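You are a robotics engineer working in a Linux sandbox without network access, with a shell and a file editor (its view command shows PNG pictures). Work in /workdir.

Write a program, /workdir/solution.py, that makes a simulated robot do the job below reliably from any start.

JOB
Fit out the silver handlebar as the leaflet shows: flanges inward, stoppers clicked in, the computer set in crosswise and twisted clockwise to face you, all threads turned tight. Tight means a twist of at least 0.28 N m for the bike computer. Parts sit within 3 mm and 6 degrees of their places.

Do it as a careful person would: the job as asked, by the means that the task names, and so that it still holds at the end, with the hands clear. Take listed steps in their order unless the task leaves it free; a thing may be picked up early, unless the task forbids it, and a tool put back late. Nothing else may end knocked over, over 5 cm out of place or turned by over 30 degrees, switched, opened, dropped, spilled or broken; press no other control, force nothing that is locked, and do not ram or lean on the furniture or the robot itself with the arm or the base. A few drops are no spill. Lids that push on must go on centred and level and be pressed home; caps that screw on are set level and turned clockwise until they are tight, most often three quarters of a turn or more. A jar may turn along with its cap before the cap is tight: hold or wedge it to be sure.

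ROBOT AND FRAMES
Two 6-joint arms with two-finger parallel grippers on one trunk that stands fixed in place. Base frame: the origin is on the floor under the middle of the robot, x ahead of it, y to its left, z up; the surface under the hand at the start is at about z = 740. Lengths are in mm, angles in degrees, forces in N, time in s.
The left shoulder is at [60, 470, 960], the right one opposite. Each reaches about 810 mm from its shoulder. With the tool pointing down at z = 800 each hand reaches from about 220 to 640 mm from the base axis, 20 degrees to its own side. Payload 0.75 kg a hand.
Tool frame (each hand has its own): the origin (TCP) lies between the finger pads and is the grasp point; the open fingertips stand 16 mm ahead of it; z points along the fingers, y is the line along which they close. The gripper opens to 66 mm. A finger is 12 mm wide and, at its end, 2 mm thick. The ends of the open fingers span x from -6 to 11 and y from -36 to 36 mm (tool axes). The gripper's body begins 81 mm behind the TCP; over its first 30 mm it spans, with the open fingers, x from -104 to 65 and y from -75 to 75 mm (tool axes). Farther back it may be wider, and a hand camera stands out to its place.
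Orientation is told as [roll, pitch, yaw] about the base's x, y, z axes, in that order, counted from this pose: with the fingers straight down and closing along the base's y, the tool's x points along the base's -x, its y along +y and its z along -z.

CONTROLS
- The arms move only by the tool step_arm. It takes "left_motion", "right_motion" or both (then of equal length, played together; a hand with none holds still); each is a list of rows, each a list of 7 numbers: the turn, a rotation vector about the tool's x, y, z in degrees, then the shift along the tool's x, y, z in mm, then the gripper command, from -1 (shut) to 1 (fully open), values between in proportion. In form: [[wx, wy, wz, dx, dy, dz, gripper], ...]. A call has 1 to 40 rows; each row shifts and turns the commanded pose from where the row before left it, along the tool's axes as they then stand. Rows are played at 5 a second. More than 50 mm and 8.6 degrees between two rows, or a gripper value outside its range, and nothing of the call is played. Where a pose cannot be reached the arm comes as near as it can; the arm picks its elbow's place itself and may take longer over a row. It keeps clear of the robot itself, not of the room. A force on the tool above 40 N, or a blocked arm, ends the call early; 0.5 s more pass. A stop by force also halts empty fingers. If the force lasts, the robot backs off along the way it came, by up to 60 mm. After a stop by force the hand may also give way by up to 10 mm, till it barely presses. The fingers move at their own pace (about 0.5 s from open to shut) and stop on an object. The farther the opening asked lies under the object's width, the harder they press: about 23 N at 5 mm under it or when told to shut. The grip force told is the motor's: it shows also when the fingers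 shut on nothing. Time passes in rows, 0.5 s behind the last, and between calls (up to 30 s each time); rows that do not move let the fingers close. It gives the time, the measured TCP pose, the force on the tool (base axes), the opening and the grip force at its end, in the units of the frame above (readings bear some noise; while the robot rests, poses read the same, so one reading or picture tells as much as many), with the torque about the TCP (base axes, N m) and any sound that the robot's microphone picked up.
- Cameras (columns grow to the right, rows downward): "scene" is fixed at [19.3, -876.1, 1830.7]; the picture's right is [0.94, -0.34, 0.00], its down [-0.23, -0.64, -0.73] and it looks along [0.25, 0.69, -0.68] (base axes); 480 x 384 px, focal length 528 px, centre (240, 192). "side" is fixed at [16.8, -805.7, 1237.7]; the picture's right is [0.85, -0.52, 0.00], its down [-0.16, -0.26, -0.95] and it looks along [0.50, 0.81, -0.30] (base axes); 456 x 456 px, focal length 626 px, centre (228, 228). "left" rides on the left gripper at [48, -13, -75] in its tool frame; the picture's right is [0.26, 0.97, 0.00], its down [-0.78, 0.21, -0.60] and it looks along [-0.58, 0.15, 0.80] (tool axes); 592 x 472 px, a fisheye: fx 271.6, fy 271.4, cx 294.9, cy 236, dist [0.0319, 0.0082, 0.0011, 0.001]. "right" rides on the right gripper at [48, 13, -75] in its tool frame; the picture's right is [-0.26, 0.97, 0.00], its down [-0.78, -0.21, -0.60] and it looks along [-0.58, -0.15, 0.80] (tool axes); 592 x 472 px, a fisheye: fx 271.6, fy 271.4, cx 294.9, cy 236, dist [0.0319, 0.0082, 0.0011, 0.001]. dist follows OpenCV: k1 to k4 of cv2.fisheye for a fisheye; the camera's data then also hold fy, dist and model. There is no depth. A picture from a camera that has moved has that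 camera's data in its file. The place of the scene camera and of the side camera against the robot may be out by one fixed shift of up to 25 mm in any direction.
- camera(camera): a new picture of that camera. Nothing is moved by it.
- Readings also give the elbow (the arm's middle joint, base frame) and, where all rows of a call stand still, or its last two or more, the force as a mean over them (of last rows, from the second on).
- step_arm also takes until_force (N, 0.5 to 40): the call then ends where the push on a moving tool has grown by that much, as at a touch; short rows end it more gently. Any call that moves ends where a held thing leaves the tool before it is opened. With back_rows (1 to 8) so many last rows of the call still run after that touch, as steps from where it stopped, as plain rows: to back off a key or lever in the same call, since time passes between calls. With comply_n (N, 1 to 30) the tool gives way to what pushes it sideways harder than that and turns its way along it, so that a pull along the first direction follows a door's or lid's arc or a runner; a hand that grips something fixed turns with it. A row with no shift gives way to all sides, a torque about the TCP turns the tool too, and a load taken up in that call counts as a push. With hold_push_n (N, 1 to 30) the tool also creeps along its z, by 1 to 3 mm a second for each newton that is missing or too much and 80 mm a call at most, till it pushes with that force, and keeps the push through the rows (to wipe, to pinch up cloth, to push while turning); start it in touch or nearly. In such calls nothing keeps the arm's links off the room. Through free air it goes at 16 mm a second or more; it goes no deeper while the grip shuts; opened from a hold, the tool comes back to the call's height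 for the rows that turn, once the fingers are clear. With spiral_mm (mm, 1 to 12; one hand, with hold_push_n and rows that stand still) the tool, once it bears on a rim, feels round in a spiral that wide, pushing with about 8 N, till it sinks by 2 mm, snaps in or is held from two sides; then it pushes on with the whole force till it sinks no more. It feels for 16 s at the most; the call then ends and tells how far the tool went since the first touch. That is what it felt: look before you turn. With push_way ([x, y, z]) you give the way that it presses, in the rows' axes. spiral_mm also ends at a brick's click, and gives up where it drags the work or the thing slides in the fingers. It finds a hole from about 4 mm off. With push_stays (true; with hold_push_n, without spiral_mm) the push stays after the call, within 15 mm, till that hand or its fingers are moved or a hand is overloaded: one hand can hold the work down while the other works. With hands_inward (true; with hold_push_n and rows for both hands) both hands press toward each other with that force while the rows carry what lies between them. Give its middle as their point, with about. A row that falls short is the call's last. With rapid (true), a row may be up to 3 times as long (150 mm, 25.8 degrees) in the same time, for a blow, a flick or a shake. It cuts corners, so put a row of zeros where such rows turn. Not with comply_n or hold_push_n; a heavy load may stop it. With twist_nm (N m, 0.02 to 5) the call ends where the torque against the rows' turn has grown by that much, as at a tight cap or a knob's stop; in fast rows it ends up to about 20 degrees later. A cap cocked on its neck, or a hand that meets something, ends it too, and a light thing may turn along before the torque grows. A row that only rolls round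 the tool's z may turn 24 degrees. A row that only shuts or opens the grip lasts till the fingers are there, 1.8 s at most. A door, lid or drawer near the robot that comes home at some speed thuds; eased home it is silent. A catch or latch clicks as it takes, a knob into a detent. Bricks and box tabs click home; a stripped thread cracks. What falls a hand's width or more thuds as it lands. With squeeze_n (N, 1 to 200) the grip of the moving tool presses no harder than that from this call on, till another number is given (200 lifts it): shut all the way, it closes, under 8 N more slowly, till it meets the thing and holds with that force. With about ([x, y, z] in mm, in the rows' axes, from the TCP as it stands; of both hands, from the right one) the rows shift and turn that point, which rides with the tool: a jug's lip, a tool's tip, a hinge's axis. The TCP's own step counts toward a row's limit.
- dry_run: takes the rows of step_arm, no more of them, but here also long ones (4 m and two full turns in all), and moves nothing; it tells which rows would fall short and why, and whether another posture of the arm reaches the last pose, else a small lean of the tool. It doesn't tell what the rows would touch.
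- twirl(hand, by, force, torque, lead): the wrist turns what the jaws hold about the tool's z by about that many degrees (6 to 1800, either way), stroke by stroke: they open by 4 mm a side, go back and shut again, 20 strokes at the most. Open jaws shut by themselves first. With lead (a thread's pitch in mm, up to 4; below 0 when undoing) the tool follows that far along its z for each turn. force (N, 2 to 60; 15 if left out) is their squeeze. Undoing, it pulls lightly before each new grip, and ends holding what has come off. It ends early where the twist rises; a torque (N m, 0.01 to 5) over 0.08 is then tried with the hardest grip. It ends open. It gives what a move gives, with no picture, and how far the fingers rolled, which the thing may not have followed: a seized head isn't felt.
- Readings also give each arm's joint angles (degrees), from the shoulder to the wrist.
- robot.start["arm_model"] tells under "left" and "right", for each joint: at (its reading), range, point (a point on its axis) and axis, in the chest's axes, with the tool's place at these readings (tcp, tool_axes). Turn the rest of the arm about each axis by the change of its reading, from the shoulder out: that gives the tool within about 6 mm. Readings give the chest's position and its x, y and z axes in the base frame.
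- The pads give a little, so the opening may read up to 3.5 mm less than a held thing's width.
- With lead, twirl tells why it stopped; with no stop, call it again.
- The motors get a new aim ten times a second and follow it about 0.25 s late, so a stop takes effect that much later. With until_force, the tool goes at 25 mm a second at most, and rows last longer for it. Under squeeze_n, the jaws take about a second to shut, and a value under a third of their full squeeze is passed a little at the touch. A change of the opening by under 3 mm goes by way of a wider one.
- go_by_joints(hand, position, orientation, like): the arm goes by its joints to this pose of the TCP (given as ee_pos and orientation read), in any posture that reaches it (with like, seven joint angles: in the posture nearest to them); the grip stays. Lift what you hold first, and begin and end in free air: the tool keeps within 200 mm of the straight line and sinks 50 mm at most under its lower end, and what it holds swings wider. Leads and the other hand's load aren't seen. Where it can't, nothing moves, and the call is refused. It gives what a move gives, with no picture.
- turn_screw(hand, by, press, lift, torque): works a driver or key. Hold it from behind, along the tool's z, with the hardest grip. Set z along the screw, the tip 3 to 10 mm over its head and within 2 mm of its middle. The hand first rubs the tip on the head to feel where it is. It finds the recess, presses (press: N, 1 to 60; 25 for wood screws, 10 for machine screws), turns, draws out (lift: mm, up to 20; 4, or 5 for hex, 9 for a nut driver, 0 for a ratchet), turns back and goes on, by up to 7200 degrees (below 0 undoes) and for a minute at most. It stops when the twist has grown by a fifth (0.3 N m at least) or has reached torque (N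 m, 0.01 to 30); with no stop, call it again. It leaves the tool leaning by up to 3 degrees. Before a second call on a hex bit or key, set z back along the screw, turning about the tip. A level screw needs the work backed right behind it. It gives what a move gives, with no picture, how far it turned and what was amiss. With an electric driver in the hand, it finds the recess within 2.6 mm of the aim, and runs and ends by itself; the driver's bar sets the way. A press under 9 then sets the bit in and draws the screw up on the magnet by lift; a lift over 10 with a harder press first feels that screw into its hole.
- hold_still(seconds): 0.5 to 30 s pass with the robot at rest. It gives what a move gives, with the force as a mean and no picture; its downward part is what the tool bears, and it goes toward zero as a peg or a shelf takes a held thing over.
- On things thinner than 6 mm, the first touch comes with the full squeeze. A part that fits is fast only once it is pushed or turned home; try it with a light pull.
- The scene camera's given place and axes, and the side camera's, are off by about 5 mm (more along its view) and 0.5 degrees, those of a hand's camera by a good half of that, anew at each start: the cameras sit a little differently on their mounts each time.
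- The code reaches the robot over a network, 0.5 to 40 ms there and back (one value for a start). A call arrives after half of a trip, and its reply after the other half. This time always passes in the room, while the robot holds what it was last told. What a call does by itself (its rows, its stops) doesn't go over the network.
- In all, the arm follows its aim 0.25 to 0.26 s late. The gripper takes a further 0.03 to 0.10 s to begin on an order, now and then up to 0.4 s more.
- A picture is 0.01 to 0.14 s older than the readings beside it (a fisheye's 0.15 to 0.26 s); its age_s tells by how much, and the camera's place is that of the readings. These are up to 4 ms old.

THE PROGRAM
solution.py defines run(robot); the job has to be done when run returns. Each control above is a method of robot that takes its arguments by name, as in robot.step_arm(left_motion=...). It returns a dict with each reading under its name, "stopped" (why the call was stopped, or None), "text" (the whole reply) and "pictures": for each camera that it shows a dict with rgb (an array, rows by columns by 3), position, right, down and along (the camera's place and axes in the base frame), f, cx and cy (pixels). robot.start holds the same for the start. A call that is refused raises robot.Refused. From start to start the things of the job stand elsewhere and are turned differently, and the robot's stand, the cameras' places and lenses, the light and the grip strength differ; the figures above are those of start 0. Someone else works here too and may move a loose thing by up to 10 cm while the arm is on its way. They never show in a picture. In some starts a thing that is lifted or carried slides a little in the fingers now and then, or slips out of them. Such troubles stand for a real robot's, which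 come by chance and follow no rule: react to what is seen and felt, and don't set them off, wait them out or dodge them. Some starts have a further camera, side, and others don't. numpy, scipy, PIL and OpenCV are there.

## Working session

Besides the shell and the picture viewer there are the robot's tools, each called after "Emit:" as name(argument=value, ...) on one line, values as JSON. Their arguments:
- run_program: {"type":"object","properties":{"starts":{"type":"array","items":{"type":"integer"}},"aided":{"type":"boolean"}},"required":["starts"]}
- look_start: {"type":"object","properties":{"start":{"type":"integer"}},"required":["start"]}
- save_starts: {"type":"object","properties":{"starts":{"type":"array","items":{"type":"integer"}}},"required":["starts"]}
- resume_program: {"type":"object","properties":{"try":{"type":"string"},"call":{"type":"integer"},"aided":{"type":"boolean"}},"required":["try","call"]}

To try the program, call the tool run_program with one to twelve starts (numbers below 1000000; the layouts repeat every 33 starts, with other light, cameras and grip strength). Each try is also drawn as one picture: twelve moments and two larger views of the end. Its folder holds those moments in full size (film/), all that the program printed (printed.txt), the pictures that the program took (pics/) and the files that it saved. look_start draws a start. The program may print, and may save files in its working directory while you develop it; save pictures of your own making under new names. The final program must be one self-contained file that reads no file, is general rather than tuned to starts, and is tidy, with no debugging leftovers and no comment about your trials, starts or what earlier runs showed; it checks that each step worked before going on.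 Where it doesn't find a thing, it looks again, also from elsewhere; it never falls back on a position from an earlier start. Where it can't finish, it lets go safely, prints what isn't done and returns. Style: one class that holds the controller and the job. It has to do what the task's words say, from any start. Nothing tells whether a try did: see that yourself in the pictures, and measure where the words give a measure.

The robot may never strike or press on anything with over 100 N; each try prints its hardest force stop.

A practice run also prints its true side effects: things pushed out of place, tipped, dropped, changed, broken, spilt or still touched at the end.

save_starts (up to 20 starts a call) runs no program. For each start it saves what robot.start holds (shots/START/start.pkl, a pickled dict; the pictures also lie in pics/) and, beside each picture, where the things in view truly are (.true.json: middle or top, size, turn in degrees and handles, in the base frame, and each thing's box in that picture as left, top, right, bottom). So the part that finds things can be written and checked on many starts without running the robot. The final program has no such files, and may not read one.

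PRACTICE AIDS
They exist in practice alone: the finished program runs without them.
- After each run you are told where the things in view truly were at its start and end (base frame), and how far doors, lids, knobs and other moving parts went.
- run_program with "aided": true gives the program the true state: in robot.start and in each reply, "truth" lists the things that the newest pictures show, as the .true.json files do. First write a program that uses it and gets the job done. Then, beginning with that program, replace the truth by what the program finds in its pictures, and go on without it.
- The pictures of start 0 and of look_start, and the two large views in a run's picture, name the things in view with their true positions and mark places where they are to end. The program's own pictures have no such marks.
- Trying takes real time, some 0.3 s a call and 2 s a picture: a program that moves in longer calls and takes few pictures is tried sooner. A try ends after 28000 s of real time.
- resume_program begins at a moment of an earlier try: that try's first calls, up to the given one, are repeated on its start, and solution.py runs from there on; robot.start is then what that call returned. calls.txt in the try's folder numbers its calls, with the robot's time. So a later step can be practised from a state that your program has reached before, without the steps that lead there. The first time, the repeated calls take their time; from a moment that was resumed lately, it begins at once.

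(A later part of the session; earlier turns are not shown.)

```bash
cd /workdir && cat src/10_arm.py src/20_calib.py
```

```text
class HandlebarJob:
    SEAT_SPREAD = np.r_[4, 4, 5, np.full(3, 0.3 * DEG)]
    FRICTION = np.array([0.24, 0.14, 0.19, 0.1, 0.08, 0.25]) * DEG
    STIFFNESS = np.array([80, 150, 150, 70, 85, 11]) * 1000.0
    WEIGHT_GIVE = np.array([[0, 1.6, 0, 0, 0, 0], [0, 0.55, 2.0, 0, 0, 0], [0, 1.4, 0, 9.0, 4.7, 60]]) * DEG / 1000
    VIEW_SPREAD = np.r_[np.full(3, 0.4), np.full(3, 0.06 * DEG)]

    def __init__(self, robot):
        self.robot = robot
        self.reply, self.heard = robot.start, []
        self.shoulder, self.limits, self.q, self.aim = {}, {}, {}, {}
        self.offset, self.mount, self.lens = {}, {}, {}
        self.opening = dict.fromkeys(HANDS, OPEN)
        self.stand, self.socket, self.ends, self.stand_blocks = None, None, {}, ROOM
        self.fixed, self.fixtures, self.rests = ROOM, ROOM, []
        self.parts, self.held = [], dict.fromkeys(HANDS)
        for hand in HANDS:
            self.learn_arm(hand)

    # ------------------------------------------------------------------ kinematics

    def learn_arm(self, hand):
        start = self.robot.start
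        model = start["arm_model"][hand]
        point = np.array(model["point"])
        self.shoulder[hand] = point[1] + start["chest position"]
        self.links = np.linalg.norm([point[3] - point[1], point[5] - point[3], model["tcp"] - point[5]], axis=1)
        self.offset[hand] = np.zeros(6)
        self.q[hand] = self.joints(hand, self.reading(hand))
        self.anchor(hand)
        used = [0, 1, 3, 4, 5, 6]
        zero = (self.q[hand] - np.array(model["at"])[used] * DEG) * [0, 1, 1, 0, 0, 0]
        self.limits[hand] = (np.array(model["range"])[used] * DEG).T + zero
        picture = start["pictures"][hand]
        self.lens[hand] = {k: np.array(picture[k], float) for k in ("f", "fy", "cx", "cy", "dist")}
        self.mount[hand] = inverse(self.reading(hand)) @ axis_frame(picture["position"], picture["along"], picture["down"])

    def reading(self, hand):
        R = Rotation.from_euler("xyz", self.reply[hand + "_orientation"], degrees=True).as_matrix()
        return frame(R @ about(1, np.pi), self.reply[hand + "_ee_pos"])

    def chain(self, hand, q):
        """Elbow, wrist, tool pose and joint axes for one or many sets of joint angles."""
        q = np.asarray(q, float)
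        waist = about(2, q[..., 0])
        upper = waist @ about(1, q[..., 1])
        fore = upper @ about(1, q[..., 2])
        rolled = fore @ about(2, q[..., 3])
        R = rolled @ about(1, q[..., 4]) @ about(2, q[..., 5])
        elbow = self.shoulder[hand] + self.links[0] * upper[..., 2]
        wrist = elbow + self.links[1] * fore[..., 2]
        axes = np.stack([waist[..., 2], waist[..., 1], waist[..., 1], fore[..., 2], rolled[..., 1], R[..., 2]], -2)
        return elbow, wrist, frame(R, wrist + self.links[2] * R[..., 2]), axes

    def pose(self, hand, q):
        return self.chain(hand, q)[2]

    def jacobian(self, hand, q):
        elbow, wrist, T, axes = self.chain(hand, q)
        pivots = np.array([self.shoulder[hand]] * 2 + [elbow] + [wrist] * 3)
        return np.vstack([np.cross(axes, T[:3, 3] - pivots).T, axes.T])

    def joints(self, hand, T):
        """Joint angles for one or many tool poses; out of reach, the elbow's angle is zero."""
        a, b, c = self.links
        w = T[..., :3, 3] - c * T[..., :3, 2] - self.shoulder[hand]
        reach = np.linalg.norm(w, axis=-1)
        waist = np.arctan2(w[..., 1], w[..., 0])
        bend = np.arccos(np.clip((reach ** 2 - a * a - b * b) / (2 * a * b), -1, 1))
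        lift = np.arccos(w[..., 2] / reach) - np.arctan2(b * np.sin(bend), a + b * np.cos(bend))
        R = np.swapaxes(about(2, waist) @ about(1, lift + bend), -1, -2) @ T[..., :3, :3]
        return np.stack([waist, lift, bend, np.arctan2(R[..., 1, 2], R[..., 0, 2]),
                         np.arccos(np.clip(R[..., 2, 2], -1, 1)), np.arctan2(R[..., 2, 1], -R[..., 2, 0])], -1)

    def true_q(self, hand):
        return self.q[hand] + self.offset[hand]

    def tool(self, hand):
        """Where the tool truly is, by the calibrated model."""
        return self.pose(hand, self.true_q(hand))

    # ------------------------------------------------------------------ motion

    def take(self, reply):
        self.reply = reply
        for hand in HANDS:
            self.q[hand] = self.joints(hand, self.reading(hand))
        for line in reply["text"].splitlines():
            self.heard += re.findall("snap|pop", line) if "heard" in line else []

    def play(self, aims, **options):
        """Commands each hand through its list of motor angles, a row for each; tells why it stopped."""
        count = max(len(path) for path in aims.values())
        for first in range(0, count, 40):
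            motion = {}
            for hand, path in aims.items():
                rows, before = [], self.pose(hand, self.aim[hand])
                for k in range(first, min(first + 40, count)):
                    self.aim[hand] = np.array(path[min(k, len(path) - 1)], float)
                    after = self.pose(hand, self.aim[hand])
                    step = inverse(before) @ after
                    row = np.r_[turn_of(step[:3, :3]) / DEG, step[:3, 3], 2 * self.opening[hand] / OPEN - 1]
                    rows.append([round(float(v), 5) for v in row])
                    before = after
                motion[hand + "_motion"] = rows
            self.take(self.robot.step_arm(**motion, **options))
            for hand in aims if self.reply["stopped"] else ():
                self.anchor(hand)
            for hand, part in self.held.items():
                if part is not None and self.reply[hand + "_width"] < part["solid"]["across"] / 2:
                    self.held[hand] = None
                    raise RuntimeError(f"the {part['solid']['name']} slipped out of the {hand} hand")
            if self.reply["stopped"]:
                break
        return self.reply["stopped"]

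    def spaced(self, hand, waypoints, step=35.0, turn_step=8.0):
        """A path through waypoints in joint space, in rows of at most these mm and degrees."""
        path = []
        for a, b in zip(waypoints[:-1], waypoints[1:]):
            T = self.pose(hand, np.linspace(a, b, 9))
            mm = np.linalg.norm(np.diff(T[:, :3, 3], axis=0), axis=1).max()
            angle = np.linalg.norm(turn_of(np.swapaxes(T[:-1, :3, :3], 1, 2) @ T[1:, :3, :3]), axis=1).max()
            count = int(np.ceil(8 * max(mm / step, max(angle, np.abs(b - a).max() / 8) / DEG / turn_step, 1e-6)))
            path += list(np.linspace(a, b, count + 1)[1:])
        return path

    def sag(self, hand, q):
        """By how much the motors' aim has to lie past q to bear the arm's weight."""
        elbow, wrist, T, axes = self.chain(hand, q)
        pivots = np.stack([0 * elbow + self.shoulder[hand]] * 2 + [elbow] + [wrist] * 3, -2)
        weights = (elbow, wrist, wrist + T[..., :3, :3] @ [-10, 0, 100])
        return sum(give * np.cross(axes, at[..., None, :] - pivots)[..., 2] for give, at in zip(self.WEIGHT_GIVE, weights))

    def anchor(self, hand):
        """After a call that has moved the motors' aim by itself, takes that aim to lie where the arm is."""
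        self.aim[hand] = self.q[hand] + self.sag(hand, self.q[hand])

    def follow(self, paths, free=True, **options):
        """Takes the hands along paths of true joint angles, aiming past each row by the joints' sag and friction."""
        aims, due = {}, {}
        for hand, path in paths.items():
            path = np.array(path) - self.offset[hand]
            rows, due[hand] = [self.aim[hand]], self.q[hand]
            for q, sag in zip(path, self.sag(hand, path)):
                friction = self.FRICTION + np.abs(sag) / 2
                middle = q + friction * np.tanh((q - due[hand]) / (0.05 * DEG))
                due[hand] = np.clip(due[hand], middle - friction, middle + friction)
                rows.append(middle + sag)
            aims[hand] = self.spaced(hand, rows, 48, 8.4)
        stopped = self.play(aims, **options)
        for hand in paths if free and not stopped else ():
            miss = self.q[hand] - due[hand]
            self.aim[hand] = self.aim[hand] + miss * np.clip(np.abs(miss) / (0.8 * DEG), 0.3, 1)
        return stopped

    def line(self, hand, T, step=10.0, turn_step=4.0):
        """The joint path of a straight move of the tool to T."""
        start = self.tool(hand)
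        x = difference(T, start)
        count = int(np.ceil(max(np.linalg.norm(x[:3]) / step, np.linalg.norm(x[3:]) / DEG / turn_step, 1e-6)))
        poses = np.array([nudged(start, x * k / count) for k in range(1, count + 1)])
        return np.unwrap(np.vstack([self.true_q(hand), self.joints(hand, poses)]), axis=0)[1:]

    def slide(self, hand, T, step=10.0, **options):
        return self.follow({hand: self.line(hand, T, step)}, **options)

    def settle(self, hand, T, within=0.6, tries=6):
        """Corrects the pose in free air until the tool is at T."""
        for _ in range(tries):
            miss = difference(T, self.tool(hand))
            if np.linalg.norm(miss[:3]) < within and np.linalg.norm(miss[3:]) < within * DEG:
                return True
            self.slide(hand, T)
        return False

    def loaded(self, hand, T, force, at):
        """The joint angles to aim at for a tool, held back at T, to bear at that point with this force and no other."""
        q = self.joints(hand, T)
        return q + self.jacobian(hand, q).T @ np.r_[force, np.cross(at - T[:3, 3], force)] / self.STIFFNESS

    def press(self, hand, T, force, at):
        return self.follow({hand: [self.loaded(hand, T, force * share, at) for share in np.linspace(0, 1, 5)]}, free=False)

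    def relax(self, hand):
        """Takes the load off the arm where it stands."""
        self.slide(hand, self.tool(hand), free=False)

    def rest(self, hand, rows=2):
        self.play({hand: [self.aim[hand]] * rows})

    def fingers(self, hand, opening, **options):
        """Opens or shuts the fingers; gives the width they end at."""
        self.opening[hand] = opening
        self.play({hand: [self.aim[hand]] * 3}, **options)
        return self.reply[hand + "_width"]

    # ------------------------------------------------------------------ pictures

    def look(self, hand, rested=False):
        """A picture of the hand's camera, taken at rest, with the state of the arm."""
        if not rested:
            self.rest(hand, 1)
        rgb = np.array(self.robot.camera(camera=hand)["pictures"][hand]["rgb"], np.uint8)
        return {"hand": hand, "rgb": rgb, "q": self.q[hand].copy(), "width": float(self.reply[hand + "_width"]),
                "lens": self.lens[hand], "fix": np.zeros(6)}

    def camera(self, view):
        hand = view["hand"]
        return nudged(self.pose(hand, view["q"] + self.offset[hand]) @ self.mount[hand], view["fix"])

    # ------------------------------------------------------------------ self-calibration

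    def features(self, view):
        grey = cv2.cvtColor(view["rgb"], cv2.COLOR_RGB2GRAY)
        usable = cv2.erode(self.unhidden(view), np.ones((13, 13), np.uint8))
        keys, words = cv2.SIFT_create(1500, contrastThreshold=0.008).detectAndCompute(grey, usable)
        pixels = np.array([k.pt for k in keys]) - 0.25
        colour = sample(cv2.blur(view["rgb"], (9, 9)), pixels[None])[0] + 1.0
        tint = np.log(colour[:, :2] / colour[:, 1:])
        plain = np.linalg.norm(tint - np.median(tint, axis=0), axis=1) < 0.05
        return to_rays(view["lens"], pixels), np.sqrt(words / words.sum(1, keepdims=True)), plain

    @staticmethod
    def matches(features, cameras, gate):
        """Features seen in two pictures: the pictures' numbers, both rays, and whether they are grey."""
        found = []
        for i, (rays_i, words_i, plain) in enumerate(features):
            for j, (rays_j, words_j, _) in enumerate(features[:i]):
                base = cameras[j][:3, 3] - cameras[i][:3, 3]
                if not 15 < np.linalg.norm(base) < 380:
                    continue
                across = unit(np.cross(rays_i @ cameras[i][:3, :3].T, base)) @ cameras[j][:3, :3]
                alike = words_i @ words_j.T
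                alike[np.abs(across.astype(np.float32) @ rays_j.T.astype(np.float32)) > gate] = 0
                own, best = np.arange(len(alike)), alike.argmax(1)
                mutual, first = alike.argmax(0)[best] == own, 1 - alike[own, best]
                alike[own, best] = 0
                good = mutual & (first < 0.55 * (1 - alike.max(1))) & (first < 0.08)
                found += [(i, j, rays_i[k], rays_j[best[k]], plain[k]) for k in own[good]]
        return [np.array(column) for column in zip(*found)]

    @staticmethod
    def match_errors(A, B, rays_a, rays_b):
        """Per match, in radians: how far the rays miss each other and the table; and where they meet."""
        a, b = np.einsum("nij,nj->ni", A[:, :3, :3], rays_a), np.einsum("nij,nj->ni", B[:, :3, :3], rays_b)
        base = B[:, :3, 3] - A[:, :3, 3]
        across_a, across_b = np.cross(a, base), np.cross(b, base)
        miss = (across_a * b).sum(1) / np.sqrt((across_a ** 2).sum(1) + (across_b ** 2).sum(1))
        normal = np.cross(a, b)
        meet = A[:, :3, 3] + a * (-(across_b * normal).sum(1) / (normal ** 2).sum(1))[:, None]
        on_table = A[:, :3, 3] + a * ((TABLE - A[:, 2, 3]) / np.minimum(a[:, 2], -0.05))[:, None]
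        height = (np.cross(unit(on_table - B[:, :3, 3]), b) * unit(across_a)).sum(1) / 1.5
        return np.stack([miss, height], 1), meet

    def calibrate(self, views):
        """Finds the joints' zero errors and the cameras' seats from what overlapping pictures share.

        Gives the number of matches that agree with the table's height, and the matched points in the room."""
        count = len(views)
        seats = dict(self.mount)
        spread = np.r_[np.tile(np.r_[np.array([1, .6, .6, 2.5, 2.5, 2.5]) * DEG, self.SEAT_SPREAD], 2),
                       np.tile(self.VIEW_SPREAD, count)]

        def cameras(x):
            for k, hand in enumerate(HANDS):
                self.offset[hand] = x[12 * k:12 * k + 6]
                self.mount[hand] = nudged(seats[hand], x[12 * k + 6:12 * k + 12])
            for view, fix in zip(views, x[24:].reshape(-1, 6)):
                view["fix"] = fix
            return np.array([self.camera(view) for view in views])

        def adjust(x, found, on_table, scales):
            a, b, rays_a, rays_b = found[:4]
            columns = np.concatenate([6 * a[:, None] + np.arange(6), 6 * b[:, None] + np.arange(6)], 1)
            tiny = np.diag([1e-3] * 3 + [1e-6] * 3)
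            for scale in scales:
                C = cameras(x)
                chain = np.c_[np.zeros((6 * count, 24)), np.eye(6 * count)]
                for k in range(24):
                    moved = cameras(x + 1e-5 * np.eye(len(x))[k])
                    chain[:, k] = np.concatenate([difference(m, c) for m, c in zip(moved, C)]) / 1e-5
                errors = self.match_errors(C[a], C[b], rays_a, rays_b)[0]
                J = np.zeros((len(a), 2, 12))
                for k, step in enumerate(tiny):
                    moved = np.array([nudged(c, step) for c in C])
                    J[..., k] = (self.match_errors(moved[a], C[b], rays_a, rays_b)[0] - errors) / step[k]
                    J[..., 6 + k] = (self.match_errors(C[a], moved[b], rays_a, rays_b)[0] - errors) / step[k]
                weight = np.c_[np.ones(len(a)), on_table] / (1 + (errors / scale) ** 2) ** 2 / (1.5 * scale) ** 2
                weight[:, 1] *= np.abs(errors[:, 0]) < 2 * scale
                H, g = np.zeros((6 * count, 6 * count)), np.zeros(6 * count)
                np.add.at(H, (columns[:, :, None], columns[:, None, :]), np.einsum("nri,nr,nrj->nij", J, weight, J))
                np.add.at(g, columns, np.einsum("nri,nr->ni", J, weight * errors))
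                x = x - np.linalg.solve(chain.T @ H @ chain + np.diag(spread ** -2), chain.T @ g + x / spread ** 2)
            C = cameras(x)
            return (x,) + self.match_errors(C[a], C[b], rays_a, rays_b)

        features = [self.features(view) for view in views]
        x = np.zeros(len(spread))
        found = self.matches(features, cameras(x), 0.2)
        x, errors, meet = adjust(x, found, np.zeros(len(found[0])), np.geomspace(0.1, 0.002, 10))
        found = self.matches(features, cameras(x), 0.012)
        x, errors, meet = adjust(x, found, np.zeros(len(found[0])), [0.003, 0.002])
        on_table = (found[4] & (np.abs(meet - [470, 0, TABLE]) < [210, 520, 20]).all(1) & (np.abs(errors[:, 0]) < 0.003))
        x, errors, meet = adjust(x, found, on_table, [0.03, 0.015, 0.008, 0.004, 0.002, 0.0015, 0.0015, 0.0015])
        return int((np.abs(errors[on_table]) < 0.003).all(1).sum()), meet[np.abs(errors[:, 0]) < 0.003]
```

```bash
cd /workdir && cat src/30_vision.py src/35_find.py src/45_survey.py
```

```text
    # ------------------------------------------------------------------ fitting outlines

    def unhidden(self, view):
        """The pixels that show the room rather than the hand or the lens's rim."""
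        if "free" not in view:
            lens, seat = view["lens"], self.mount[view["hand"]]
            size = view["rgb"].shape[1::-1]
            grid = np.stack(np.meshgrid(np.linspace(0, size[0], 74), np.linspace(0, size[1], 59)), -1)
            rays = to_rays(lens, grid)
            margin = np.minimum(rays @ seat[2, :3] - 0.2, rays[..., 2] - 0.44).astype(np.float32)
            free = (cv2.resize(margin, size) > 0).astype(np.uint8)
            for side in (-1, 1):
                for piece in FINGER:
                    corners = apply(inverse(seat), (np.array(piece) + EY * view["width"] / 2) * [1, side, 1])
                    flat = corners[:, :2] / np.maximum(corners[:, 2:], 1)
                    hull = unit(corners[cv2.convexHull(flat.astype(np.float32), returnPoints=False)[:, 0]])
                    edge = np.linspace(hull, np.roll(hull, -1, 0), 8, axis=1).reshape(-1, 3)
                    cv2.fillPoly(free, [np.round(to_pixels(lens, edge)).astype(np.int32)], 0)
            view["free"] = cv2.erode(free, np.ones((5, 5), np.uint8))
        return view["free"]

    def in_sight(self, view, pixels):
        return sample(cv2.copyMakeBorder(self.unhidden(view), 1, 1, 1, 1, cv2.BORDER_CONSTANT, value=0), pixels + 1)

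    def balanced(self, view):
        """The picture scaled so that the table's grey is one in each channel."""
        rgb = view["rgb"].astype(np.float32)
        usable = rgb[::4, ::4][self.unhidden(view)[::4, ::4] > 0] + 1
        tint = np.log(usable[:, :2] / usable[:, 1:])
        grey = (np.abs(tint) < 0.2).all(1) & (usable[:, 1] > 45) & (usable.max(1) < 245)
        grey &= (np.abs(tint - np.median(tint[grey], axis=0)) < 0.05).all(1)
        return rgb / np.median(usable[grey], axis=0)

    def evidence(self, view, colour):
        """A picture that is the higher the more a pixel has this colour."""
        if colour not in view:
            rgb = view["plain"] if "plain" in view else cv2.GaussianBlur(self.balanced(view), (0, 0), 0.6)
            red, green, blue = np.moveaxis(rgb, -1, 0)
            light = rgb.mean(2)
            view[colour] = {"blue": lambda: np.clip((blue - red) / (light + 0.25), 0, 1),
                            "orange": lambda: np.clip((red - green) / (light + 0.25) - 0.15, 0, 1),
                            "dark": lambda: np.clip(1.2 - 1.2 * rgb.max(2), 0, 1),
                            "green": lambda: np.clip((8 * green - 4 * (red + blue)) / (light + 0.25), 0, 1),
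                            "display": lambda: np.clip(6 * green - 3 * (red + blue), 0, 1) * (light > 0.8),
                            "plain": lambda: rgb,
                            "metal": lambda: 1.5 * np.log(rgb + 0.2)}[colour]()
        return view[colour]

    def edges(self, solid, T, view, reach):
        """For each outline point in sight: its direction, how far off the picture's edge is (mm), pixels per mm, contrast."""
        local = inverse(self.camera(view)) @ T
        points, normals = outline(solid, inverse(local)[:3, 3])
        pixels = to_pixels(view["lens"], apply(local, points))
        across = (to_pixels(view["lens"], apply(local, points + 0.1 * normals)) - pixels) / 0.1
        scale = np.linalg.norm(across, axis=1)
        seen = self.in_sight(view, pixels[:, None] + unit(across)[:, None] * np.array([[-2], [2]])).min(1) > 0
        if seen.sum() < 4:
            return None
        points, normals, pixels, across, scale = (a[seen] for a in (points, normals, pixels, across, scale))
        half = int(np.ceil(2 * np.clip(reach * np.median(scale), 1.5, 30)))
        steps = np.arange(-half - 6, half + 7) / 2
        probes = pixels[:, None] + steps[:, None] * unit(across)[:, None]
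        sideways = unit(across)[:, None, ::-1] * [1, -1]
        fall, change = (np.mean([sample(self.evidence(view, colour), probes + k * sideways) for k in (-1, 0, 1)], axis=0)
                        for colour in (solid["colour"], "plain"))
        fall, change = fall[:, :-4] - fall[:, 4:], change[:, :-4] - change[:, 4:]
        if fall.ndim == 3:
            fall = np.linalg.norm(fall - gaussian_filter1d(fall, 4, axis=1), axis=2)
        fall = fall * (minimum_filter1d(self.in_sight(view, probes), 5, axis=1)[:, 2:-2] > 0)
        fall = (fall * (fall >= maximum_filter1d(fall, 3, axis=1)))[:, 4:-4]
        rows, best = np.arange(len(fall)), (fall / (1 + (2 * steps[6:-6] / half) ** 2)).argmax(1)
        # The colour score finds the edge; the plain colours, which blur evenly, place it.
        near = change[rows[:, None], best[:, None] + np.arange(1, 8)]
        near = (near * unit(near[:, 2:5].sum(1))[:, None]).sum(2)
        peak = near[:, 1:-1].argmax(1)
        before, top, after = (near[rows, peak + k] for k in range(3))
        between = np.clip((after - before) / np.maximum(2 * top - before - after, 1e-6), -1, 1) / 2
        return points, normals, (steps[6:-6][best] + (peak - 2 + between) / 2) / scale, scale, fall[rows, best]

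    def fit(self, solid, guess, views, spread, axes=np.eye(4), reaches=(6, 4, 2.5, 1.5, 1, 0.7)):
        """Lays the solid's outline on the pictures' edges; gives its pose and the share of the outline that is met.

        spread holds the guess's uncertainty along and about the axes of that frame, in mm and degrees."""
        T, share = guess, 0.0
        own = np.kron(np.eye(2), axes[:3, :3].T @ guess[:3, :3])
        firmness = own.T @ np.diag((np.array(spread) * np.repeat([1, DEG], 3)) ** -2.0) @ own
        for reach in reaches:
            found = [e for e in (self.edges(shape, T, view, reach) for shape in solid.get("marks", [solid]) for view in views) if e]
            if not found:
                return guess, 0.0
            points, normals, off, scale, contrast = (np.concatenate(column) for column in zip(*found))
            J = np.c_[normals, np.cross(points, normals)]
            trust = np.clip(contrast / 0.15, 0, 1) ** 2 * (contrast > 0.03)
            noise = np.maximum(0.5 / scale + 0.1, reach / 4)
            gone, x = difference(inverse(guess) @ T, np.eye(4)), np.zeros(6)
            for width in (3, 2, 1.5, 1.5):
                weight = trust / (1 + ((off - J @ x) / (width * noise)) ** 2) ** 2 / (8 * noise ** 2)
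                x = np.linalg.solve(J.T @ (J * weight[:, None]) + firmness, J.T @ (weight * off) - firmness @ gone)
            T = T @ nudged(np.eye(4), x)
            share = (trust * (np.abs(off - J @ x) < 2 * noise)).sum() / max(len(off), 25)
        return T, share


    # ------------------------------------------------------------------ finding things

    def patches(self, solid, views, low, high):
        """Middle and long axis of each place in this box where the pictures agree on the solid's colour, best first."""
        colour, radius = solid["patch"]
        xs, ys, zs = (np.arange(a, b, step) for a, b, step in zip(low, high, (3, 3, 8)))
        points = np.stack(np.meshgrid(zs, xs, ys, indexing="ij"), -1)[..., [1, 2, 0]]
        total, weights = np.zeros(points.shape[:3]), np.full(points.shape[:3], 0.02)
        for view in views:
            local = apply(inverse(self.camera(view)), points).astype(np.float32)
            pixels = to_pixels(view["lens"], local)
            weight = self.in_sight(view, pixels) * (200 / np.linalg.norm(local, axis=-1)) ** 3
            total += weight * sample(self.evidence(view, colour), pixels)
            weights += weight
        mean = total / weights
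        score = gaussian_filter(mean, (0, radius / 3, radius / 3)) - gaussian_filter(mean, (0, radius, radius))
        tops = np.argwhere((score == maximum_filter(score, (9, int(radius * 2.5), int(radius * 2.5)))) & (score > 0.1))
        found = []
        for k, i, j in tops[np.argsort(-score[tuple(tops.T)])]:
            near = np.linalg.norm(points[k] - points[k, i, j], axis=-1) < max(4 * radius, 7 * radius - 21)
            pieces = label(near & (gaussian_filter(mean[k], 1) > 0.6 * gaussian_filter(mean[k], radius / 3)[i, j]))[0]
            inside = points[k][(pieces == pieces[i, j]) & near]
            long = np.linalg.eigh(np.cov(inside[:, :2].T))[1][:, 1]
            found.append((inside.mean(0) if radius > 10 else points[k, i, j], np.arctan2(long[1], long[0])))
        return found

    def best_views(self, point, views, count=4):
        """The views that show this point largest, with nothing of the hand or the stand before it."""
        scores = []
        for view in views:
            camera = self.camera(view)
            local = apply(inverse(camera), point + 12 * np.vstack([np.eye(3), -np.eye(3)]))
            seen = self.in_sight(view, to_pixels(view["lens"], local)[None]).mean()
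            way = camera[:3, 3] - point
            hidden = distances(self.stand_blocks, point + unit(way) * np.arange(45, np.linalg.norm(way), 8)[:, None]).min() < 4
            scores.append(seen ** 2 * (0.3 if hidden else 1) / np.linalg.norm(way))
        return [views[k] for k in np.argsort(scores)[::-1][:count] if scores[k] > 0.4 * max(scores)]

    def find(self, solid, views, low, high, count=1):
        """Poses of up to that many such things in this box."""
        found = []
        for middle, long in self.patches(solid, views, low, high)[:count + 6]:
            if any(np.linalg.norm(middle - T[:3, 3]) < 20 for T, _ in found):
                continue
            near = self.best_views(middle, views)
            best, share = None, 0.0
            for tilt, yaw, height in solid["postures"]:
                guess = frame(about(2, long + yaw * DEG) @ about(1, tilt * DEG), (*middle[:2], TABLE + height))
                T, met = self.fit(solid, guess, near, (6, 6, 6, 2, 2, 20), reaches=(8, 6, 4, 2.5, 1.5, 1, 0.7))
                if met > share:
                    best, share = T, met
                if share > 0.85 and (solid not in (GRIP, COMPUTER) or yaw > 90):
                    break
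            self.note(solid, middle, best, share)
            if share > 0.5:
                found.append((best, share))
            if sum(share > 0.75 for _, share in found) == count:
                break
        return [T for T, _ in sorted(found, key=lambda entry: -entry[1])[:count]]

    def locate_stand(self, views):
        """Finds the computer mount and both ends of the bar."""
        for mount in self.find(MOUNT, views, (450, -300, TABLE + 122), (800, 300, TABLE + 160), 2):
            for yaw in sorted(np.arange(-30, 30.1, 1.5), key=abs):
                S = frame(about(2, yaw * DEG), mount[:3, 3])
                fits = {}
                for hand in HANDS:
                    guess = S @ bar_end(SIDE[hand])
                    near = self.best_views(apply(guess, 30 * EZ), views)
                    fits[hand] = self.fit(BAR_END, guess, near, (6, 4, 5, 0.5, 1, 0.1), guess, (8, 6, 4, 2.5, 1.5, 1, 0.7))
                    self.note(BAR_END, guess[:3, 3], *fits[hand])
                if min(share for _, share in fits.values()) > 0.45:
                    self.ends = {hand: T for hand, (T, _) in fits.items()}
                    across = (self.ends["left"] - self.ends["right"])[:3, 3]
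                    self.stand = axis_frame(mount[:3, 3], EZ, across)
                    self.stand_blocks = stand_blocks(self.stand)
                    return True
        return False

    def locate_leaflet(self, points):
        """The leaning leaflet behind the bar as an obstacle, from matched points; without them, as near as it can stand."""
        local = apply(inverse(self.stand), points)
        local = local[(np.abs(local - (90, 0, 0)) < (170, 340, 120)).all(1)]
        best, middle, slope = 15, np.array([45.0, 0, 0]), about(1, -54 * DEG)
        for yaw in np.arange(-24, 24.1, 2) * DEG:
            R = about(2, yaw) @ about(1, -54 * DEG)
            depth = local @ R[:, 2]
            for level in np.arange(-130, -15, 4):
                flat = np.abs(depth - level) < 5
                if flat.sum() > best:
                    best, slope = flat.sum(), R
                    middle = R @ [0, np.percentile(local[flat] @ R[:, 1], (3, 97)).mean(), level]
        return block(self.stand @ frame(slope, middle) @ frame(p=(0, 0, -30)), (230, 250, 33))

    # ------------------------------------------------------------------ surveying the table

    def move_both(self, position, yaw, lean):
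        """Takes both hands to mirrored poses high over the table."""
        goals = {hand: self.joints(hand, downward(np.multiply(position, (1, SIDE[hand], 1)), -SIDE[hand] * yaw, lean)) for hand in HANDS}
        if self.follow({hand: self.spaced(hand, [self.true_q(hand), goals[hand]], 30, 7) for hand in HANDS}):
            raise RuntimeError("a hand was stopped while looking round")

    def survey(self, shift=(0, 0, 0)):
        """Pictures of the whole table from both hands."""
        self.opening = dict.fromkeys(HANDS, OPEN)
        views = []
        for position, yaw, lean in SURVEY:
            self.move_both(np.add(position, shift), yaw, lean)
            self.play({hand: [self.aim[hand]] for hand in HANDS})
            views += [self.look(hand, rested=True) for hand in HANDS]
        self.move_both(*PARKED)
        return views

    def park(self, hand):
        position, yaw, lean = PARKED
        T = downward(np.multiply(position, (1, SIDE[hand], 1)), -SIDE[hand] * yaw, lean)
        if np.linalg.norm(difference(T, self.tool(hand)) * np.repeat([1, 100], 3)) > 25:
            self.travel(hand, T)

    def make_way(self, hand):
        """Parks the other hand."""
        self.park(HANDS[1 - HANDS.index(hand)])

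    def get_bearings(self):
        """Calibrates the arms and finds the stand, the leaflet and the parts."""
        views, seats = [], dict(self.mount)
        for shift in SHIFTS:
            views = views[-20:] + self.survey(shift)
            self.mount = dict(seats)
            agreeing, points = self.calibrate(views)
            if agreeing > 100 and self.locate_stand(views):
                break
        else:
            raise RuntimeError("the handlebar was not found")
        neighbours = [block(self.stand @ frame(p=(0, side * (off + 400), -140)), (600, 400, height))
                      for side in (-1, 1) for off, height in ((520, 55), (640, 200))]
        self.socket = self.stand
        self.fixed = ROOM + self.stand_blocks + [self.locate_leaflet(points)] + neighbours
        self.take_stock(views)

    def take_stock(self, views):
        """Finds the parts that still lie on the table."""
        x, y = self.stand[:2, 3]
        self.parts = [part for part in self.parts if "seat" in part]
        for solid, count in ((GRIP, 2), (COLLAR, 4), (STOPPER, 2), (COMPUTER, 1)):
            count -= sum(part["solid"] is solid for part in self.parts)
            found = self.find(solid, views, (x - 385, y - 540, TABLE + 8), (x + 20, y + 540, TABLE + 42), count) if count else []
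            self.parts += [{"solid": solid, "pose": T} for T in found]
        for T in (part["pose"] for part in self.parts if part["solid"] is GRIP and 26 < part["pose"][2, 3] - TABLE < 40):
            T = axis_frame(T[:3, 3], T[:3, 2] * (1, 1, 0), EZ)
            self.rests = [old for old in self.rests if np.linalg.norm(old[:3, 3] - T[:3, 3]) > 150] + [T]
        self.fixtures = self.fixed + [b for T in self.rests for b in rest_blocks(T)]
```

```bash
cd /workdir && cat src/40_plan.py src/50_pick.py
```

```text
    # ------------------------------------------------------------------ planning

    def obstacles(self, skip=None):
        lying = [part for part in self.parts if part is not skip and part["pose"] is not None]
        return self.fixtures + [b for part in lying for b in blocks_of(part["solid"], part["pose"])]

    def leeway(self, hand, q):
        """By how many degrees the arm stays clear of its limits and of a straight elbow or wrist."""
        motors = q - self.offset[hand]
        room = np.minimum(motors - self.limits[hand][0], self.limits[hand][1] - motors).min(-1) - 4 * DEG
        return np.min([room, q[..., 2] - 13 * DEG, q[..., 4] - 15 * DEG, 140 * DEG - np.abs(q[..., 3])], axis=0) / DEG

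    def gaps(self, hand, q, width, blocks, load=None):
        """For sets of joint angles: the room left round the fingertips with their load, and round the rest of the arm."""
        elbow, wrist, T, _ = self.chain(hand, q)
        fingers = np.vstack([(FINGER_BALLS + [0, width / 2, 0, 0]) * [1, side, 1, 1] for side in (-1, 1)])
        front = fingers[:, 2] > -20
        tips = fingers[front] if load is None else np.vstack([fingers[front], load])
        balls = np.vstack([tips, fingers[~front], HAND_BALLS])
        points = balls[:, :3] @ np.swapaxes(T[..., :3, :3], -1, -2) + T[..., None, :3, 3]
        forearm = wrist[..., None, :] + np.linspace(0.15, 1, 6)[:, None] * (elbow - wrist)[..., None, :]
        room = distances(blocks, np.concatenate([points, forearm], -2)) - np.r_[balls[:, 3], np.full(6, 38)]
        return room[..., :len(tips)].min(-1), room[..., len(tips):].min(-1)

    def load(self, hand):
        part = self.held[hand]
        return None if part is None else balls_of(part["solid"], part["in_hand"])

    def width(self, hand):
        return max(self.opening[hand], self.reply[hand + "_width"])

    def route(self, hand, goal):
        """A joint path to the goal that keeps clear of everything known, slower where it is tight; or None."""
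        start, blocks = self.true_q(hand), self.obstacles()

        def room(q):
            return np.minimum(*self.gaps(hand, q, self.width(hand), blocks, self.load(hand)))

        ends = self.pose(hand, np.array([start, goal]))
        ends_room = room(np.array([start, goal]))

        def passable(a, b):
            q = np.array([a] + self.spaced(hand, [a, b], 14, 5))
            away = np.linalg.norm(self.pose(hand, q)[:, None, :3, 3] - ends[:, :3, 3], axis=-1)
            return (room(q) > np.minimum(25, (ends_room - 1.5 + 0.15 * away).min(1))).all()

        nodes, way = np.array([start, goal]), [0, 1]
        if not passable(start, goal):
            chance = np.random.default_rng(0)
            vias = [shifted(T, by) for T in ends for d in (25, 60, 120, 200) for by in (d * EZ, -d * T[:3, 2], d * (EZ - EX) / 1.4, -d * EX)]
            for share in chance.uniform(-0.1, 1.1, 60):
                T = self.pose(hand, start + share * (goal - start))
                vias.append(frame(turn(chance.normal(0, 0.15, 3)) @ T[:3, :3], (*(T[:2, 3] + chance.normal((-30, 0), 50)), chance.uniform(880, 1060))))
            vias = self.joints(hand, np.array(vias))
            nodes = np.vstack([nodes, vias[(self.leeway(hand, vias) > 0) & (room(vias) > min(25, ends_room.min()))]])
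            cost = np.linalg.norm((nodes[:, None] - nodes) * [5, 5, 4, 1.5, 2, 1], axis=-1) + 0.3
            passed = set()
            while True:
                length, before = dijkstra(cost, indices=1, return_predecessors=True)
                if np.isinf(length[0]):
                    return None
                way = [0]
                while way[-1] != 1:
                    way.append(before[way[-1]])
                for i, j in zip(way[:-1], way[1:]):
                    if (i, j) not in passed and not passable(nodes[i], nodes[j]):
                        cost[i, j] = cost[j, i] = np.inf
                        break
                    passed.add((i, j))
                else:
                    break
        path = np.array([start] + self.spaced(hand, nodes[way], 5, 1.1))
        rows = np.r_[0, np.cumsum(1 / np.clip(room(path[1:]) / 7, 2, 6.5))]
        at = np.linspace(0, rows[-1], int(np.ceil(rows[-1])) + 1)[1:]
        return np.stack([np.interp(at, rows, angles) for angles in path.T], -1)

    def travel(self, hand, T):
        """Takes the tool to T through free air."""
        goal = self.joints(hand, T)
        path = self.route(hand, goal) if self.leeway(hand, goal) > -2 else None
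        if path is None:
            raise RuntimeError(f"the {hand} hand finds no free way")
        if self.follow({hand: path}) or np.abs(goal - self.true_q(hand)).max() > 6 * DEG:
            raise RuntimeError(f"the {hand} hand was stopped on its way")

    @staticmethod
    def approach(T, distances_off):
        """Tool poses that lie back from T along the fingers."""
        return T[..., None, :, :] @ frame(p=-np.array(distances_off)[:, None] * EZ)

    def strain(self, hand, q):
        """The cost of working near the arm's limits."""
        leeway = self.leeway(hand, q)
        return np.where(leeway > 0, (np.maximum(20 - leeway, 0) / 10) ** 2, np.inf)

    @staticmethod
    def crowding(tips, body):
        """The cost of passing with only so much room round the fingertips and round the arm."""
        cost = 0.6 * np.maximum(4 - tips, 0) ** 2 + (np.maximum(20 - body, 0) / 4) ** 2
        return np.where((tips > -1) & (body > 2), cost, np.inf)

    def grasp_costs(self, hand, part, tools, prices, margin=0.0):
        """What it costs to take the part with each of these tool poses, and the way in and the opening for each.

        Poses that cannot come within the margin of the best are not looked into."""
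        shape = tools.shape[:-2]
        tools, prices = tools.reshape(-1, 4, 4), np.broadcast_to(prices, shape).ravel()
        costs, entries = np.full(len(tools), np.inf), np.zeros((len(tools), 4))
        queue = np.flatnonzero((tools[:, 2, 2] < -0.25) & (prices < np.inf))
        least = prices[queue] + self.strain(hand, self.joints(hand, tools[queue]))
        queue, least = queue[np.argsort(least)], np.sort(least)
        blocks, across = np.array(self.obstacles(part)), part["solid"]["across"]
        for first in range(0, len(queue), 40):
            if least[first] >= costs.min() + margin:
                break
            some = queue[first:first + 40]
            shut, body = self.gaps(hand, self.joints(hand, tools[some]), across - 2, blocks)
            possible = self.crowding(shut, body) < np.inf
            some, shut = some[possible], shut[possible]
            for upward, slack, price in ((0, 16, 0), (0, 9, 2), (1, 16, 0.5), (1, 9, 2.5)) if len(some) else ():
                ways = upward * EZ - (1 - upward) * tools[some, :3, 2]
                q = self.joints(hand, frame(p=ways[:, None] * np.array([[0], [12], [28], [48], [70]])) @ tools[some, None])
                tips, body = (gap.min(1) for gap in self.gaps(hand, q, across + slack, blocks))
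                cost = prices[some] + price + self.strain(hand, q).max(1) + self.crowding(np.minimum(tips, shut), body)
                better = cost < costs[some]
                costs[some[better]], entries[some[better]] = cost[better], np.c_[ways, np.full(len(some), across + slack)][better]
        return costs.reshape(shape), entries.reshape(shape + (4,))

    def threading(self, hand, in_hand, stations):
        """The best way for this hand to carry a part, held like that, along the bar: its cost and its tool pose at the bar's end."""
        rolls = np.arange(-48, 49, 8.0)
        upright = inverse(axis_frame(in_hand[:3, 3], in_hand[:3, 2], -EZ))
        at_end = self.ends[hand] @ frame(about(2, rolls * DEG)) @ upright
        q = self.joints(hand, frame(p=np.outer(stations, self.ends[hand][:3, 2])) @ at_end[:, None])
        tips, body = (gap.min(1) for gap in self.gaps(hand, q, RELEASE, self.fixtures))
        leeway = self.leeway(hand, q).min(1)
        cost = (rolls / 30) ** 2 + self.crowding(tips, body + 4) + (np.maximum(30 - leeway, 0) / 10) ** 2
        cost[leeway < 0] = np.inf
        return cost.min(), at_end[cost.argmin()]

    @staticmethod
    def holds(solid):
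        """Ways to hold the part, as the tool's pose in its frame, each with its price."""
        if solid is COMPUTER:
            return [(clasping(flip, lean, along), (along / 20) ** 2) for flip in (0, 180)
                    for lean in (-45, -38, -30, -20, 0, 20, 28, 36, 43, 49, 55) for along in (-24, -12, 0, 12, 24)]
        if solid is GRIP:
            ways = [(along, pitch, depth, ((along - 30) / 28) ** 2 + (pitch / 25) ** 2 + (depth - 3) / 4)
                    for along in (-25, 0, 18, 32) for pitch in (-20, 0, 20, 40) for depth in (3, 7, 10) if along < 32 or pitch >= 0]
        elif solid is COLLAR:
            ways = [(-1, pitch, depth, ((pitch - 10) / 25) ** 2 + ((depth - 3) / 4) ** 2)
                    for pitch in (-45, -20, 0, 12, 28, 45, 60) for depth in (3, 5, 7, 10)]
        else:
            ways = [(along, pitch, depth, ((pitch - 45) / 25) ** 2 + abs(depth - 7) / 4 + price)
                    for pitch in (-20, 0, 12, 28, 45, 60) for depth in (3, 7, 10) for along, price in ((max(flush(pitch, depth), -6), 0), (0, 6))]
        return [(holding(np.eye(4), along, 0, pitch, depth), price) for along, pitch, depth, price in ways]

    def grasps(self, solid, price_of):
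        """Tool poses in the part's frame with their prices, to which price_of adds what each hold costs later on."""
        holds = self.holds(solid)
        turns = frame(about(2, np.arange(0, 360, 360 if solid is COMPUTER else 6) * DEG))
        turns = np.vstack([turns, frame(about(1, np.pi)) @ turns]) if solid is COLLAR else turns
        prices = [price + price_of(inverse(hold)) for hold, price in holds]
        return np.vstack([turns @ hold for hold, _ in holds]), np.repeat(prices, len(turns))

    def plan_pick(self, part, uses):
        """The best way to take the part where it lies; uses holds the grasps of each hand that may take it."""
        plans = []
        for hand, (grasps, prices) in uses.items():
            tools = part["pose"] @ grasps
            costs, entries = self.grasp_costs(hand, part, tools, prices + 8 * tools[:, 2, 1] ** 2)
            plans.append({"cost": costs.min(), "hand": hand, "grasp": grasps[costs.argmin()], "entry": entries[costs.argmin()]})
        return min(plans, key=lambda plan: plan["cost"])

    def free_places(self, part, pose):
        """Poses on clear spots of the table in which the part could lie as it does in this pose."""
        solid, R = part["solid"], pose[:3, :3]
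        height = max(outer * np.hypot(*R[2, :2]) - z * R[2, 2] for *ends, _, outer in solid["tubes"] for z in ends)
        spots = np.array([(*(self.stand[:2, 3] + (x, y)), TABLE + 12) for x in range(-300, -80, 30) for y in range(-385, 386, 35)])
        size = np.linalg.norm(balls_of(solid, np.eye(4))[:, :3], axis=1).max()
        spots = spots[distances(self.obstacles(part)[1:], spots) > size + 18]
        yaws = np.arange(0, 360, 15 if solid is COMPUTER else 360 if abs(R[2, 2]) > 0.9 else 45) * DEG
        return (frame(p=spots[:, None] + (height - 12) * EZ) @ frame(about(2, yaws) @ R)).reshape(-1, 4, 4)

    def plan_relay(self, part, uses):
        """The best way to move the part to a place from which it can be taken for its use; at worst to the middle of the table."""
        places = self.free_places(part, part["pose"])
        carries = []
        for hand in HANDS:
            grasps, prices = self.grasps(part["solid"], lambda in_hand: 0)
            tools = part["pose"] @ grasps
            costs, entries = self.grasp_costs(hand, part, tools, prices + 8 * tools[:, 2, 1] ** 2, 8)
            good = np.argsort(costs)[:np.isfinite(costs).sum()]
            carries += [(hand, grasps[k], costs[k], entries[k]) for k in good[np.unique(np.geomspace(1, len(good), 14).astype(int)) - 1]] if len(good) else []
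        if not carries or not len(places):
            return {"cost": np.inf}
        carrying = np.array([cost + self.strain(hand, self.joints(hand, places @ grasp)) for hand, grasp, cost, _ in carries]).min(0)
        onward = 60 + np.linalg.norm(places[:, :2, 3] - (320, 0), axis=1) / 5
        for hand, (grasps, prices) in uses.items():
            good = np.flatnonzero(prices < prices.min() + 4)
            good = good[::len(good) // 40 + 1]
            costs = self.grasp_costs(hand, part, places[:, None] @ grasps[good], prices[good] + carrying[:, None], 4)[0]
            onward = np.fmin(onward, costs.min(1, initial=np.inf) - np.nan_to_num(carrying, posinf=0))
        plans = []
        for hand, grasp, cost, entry in carries:
            costs, exits = self.grasp_costs(hand, part, places @ grasp, cost + onward)
            k = costs.argmin()
            plans.append({"cost": costs[k], "hand": hand, "grasp": grasp, "entry": entry, "place": places[k], "exit": exits[k]})
        return min(plans, key=lambda plan: plan["cost"])

    # ------------------------------------------------------------------ picking up

    def refit(self, part, views):
        """Measures a lying part anew; tells whether it is still about where it was."""
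        solid, best = part["solid"], (None, 0.0)
        for reaches in ((4, 2.5, 1.5, 1, 0.7), (10, 7, 5, 3, 2, 1, 0.7)):
            best = max(best, self.fit(solid, part["pose"], views, (6, 6, 3, 2, 2, 10), reaches=reaches), key=lambda fit: fit[1])
            if best[1] > 0.7:
                break
        self.note(solid, part["pose"][:3, 3], *best)
        if best[1] > 0.5:
            part["pose"] = best[0]
        return best[1] > 0.5

    def pick(self, part, plan):
        """Takes the part as planned, looking at it twice on the way in, and draws it clear."""
        hand, way, name, views = plan["hand"], plan["entry"][:3], part["solid"]["name"], []
        self.make_way(hand)
        self.opening[hand] = plan["entry"][3]
        self.travel(hand, shifted(part["pose"] @ plan["grasp"], 70 * way))
        for off in (24, 0):
            views.append(self.look(hand))
            if not self.refit(part, views):
                raise RuntimeError(f"the {name} is not where it was")
            T = part["pose"] @ plan["grasp"]
            if self.slide(hand, shifted(T, off * way), 10 if off else 5):
                raise RuntimeError(f"the {hand} hand was stopped on its way to the {name}")
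        self.settle(hand, T, 1.0, 3)
        self.tell(hand, "at", T)
        width = self.fingers(hand, 0)
        if abs(width - part["solid"]["across"] + 2) > 4.5:
            self.fingers(hand, plan["entry"][3])
            self.slide(hand, shifted(T, 70 * way))
            raise RuntimeError(f"the fingers did not close on the {name}")
        part["in_hand"] = inverse(plan["grasp"])
        part["in_hand"][[0, 2], 3] = (inverse(self.tool(hand)) @ part["pose"])[[0, 2], 3]
        if part["solid"] is COLLAR and part["in_hand"][0, 2] < 0:
            part["in_hand"] = part["in_hand"] @ frame(about(1, np.pi))
        part["origin"], part["pose"], self.held[hand] = part["pose"], None, part
        raised = shifted(self.tool(hand), 7 * EZ)
        self.slide(hand, raised, 5)
        self.slide(hand, shifted(raised, 55 * way))

    def check_hold(self, hand, view):
        """Measures how the part lies in the fingers; tells whether it could."""
        part, tool = self.held[hand], self.pose(hand, view["q"] + self.offset[hand])
        best, middle = (None, 0.0), part["in_hand"][:3, 3]
        for angle in (0, 15, -15, 30, -30, 50, -50, 75, -75):
            for x, z in ((0, 0), (0, 6), (6, 0), (-6, 0), (0, -6)):
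                if best[1] < 0.85:
                    guess = tool @ frame(about(1, angle * DEG), middle + (x, 0, z)) @ frame(p=-middle) @ part["in_hand"]
                    T, share = self.fit(part["solid"], guess, [view], (4, 0.7, 4, 3, 10, 3), tool, (4, 2.5, 1.5, 1, 0.7))
                    best = (T, share) if share > best[1] + 0.04 else best
        self.note(part["solid"], apply(tool, middle), *best)
        if best[1] > 0.5:
            part["in_hand"] = inverse(tool) @ best[0]
        return best[1] > 0.5

    def set_down(self, hand, T, way, opening):
        """Lays the held part down with the tool at T."""
        part = self.held[hand]
        self.travel(hand, shifted(T, 8 * EZ + 50 * way))
        self.slide(hand, shifted(T, 8 * EZ))
        self.slide(hand, shifted(T, -2 * EZ), 3, free=False)
        part["pose"], self.held[hand] = self.tool(hand) @ part["in_hand"], None
        self.fingers(hand, opening)
        self.slide(hand, shifted(self.tool(hand), 60 * way))

    def lay_aside(self, hand):
        """Puts the held part back where it came from, or else on a clear spot of the table."""
        part = self.held[hand]
        places = np.vstack([[part["origin"]], self.free_places(part, part["origin"])])
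        tools = places @ inverse(part["in_hand"])
        costs, exits = self.grasp_costs(hand, part, tools, 40.0 * (np.arange(len(tools)) > 0))
        if costs.min() == np.inf:
            raise RuntimeError(f"there is no place for the {part['solid']['name']}")
        self.set_down(hand, tools[costs.argmin()], exits[costs.argmin(), :3], exits[costs.argmin(), 3])

    def stage(self, part, uses):
        """Plans a pick that suits the part's use, first moving the part to a better place if need be."""
        bearable = min(prices.min() for _, prices in uses.values()) + (8 if part["solid"] in (STOPPER, COMPUTER) else 40)
        for _ in range(4):
            plan = self.plan_pick(part, uses)
            relay = self.plan_relay(part, uses) if plan["cost"] > bearable else plan
            if part["solid"] is COMPUTER and min(plan["cost"], relay["cost"]) > bearable and self.swivel(part):
                continue
            if relay["cost"] + 6 >= plan["cost"]:
                break
            self.pick(part, relay)
            self.set_down(relay["hand"], relay["place"] @ relay["grasp"], relay["exit"][:3], relay["exit"][3])
        else:
            plan = self.plan_pick(part, uses)
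        if plan["cost"] == np.inf:
            raise RuntimeError(f"no hand can get at the {part['solid']['name']}")
        return plan
```

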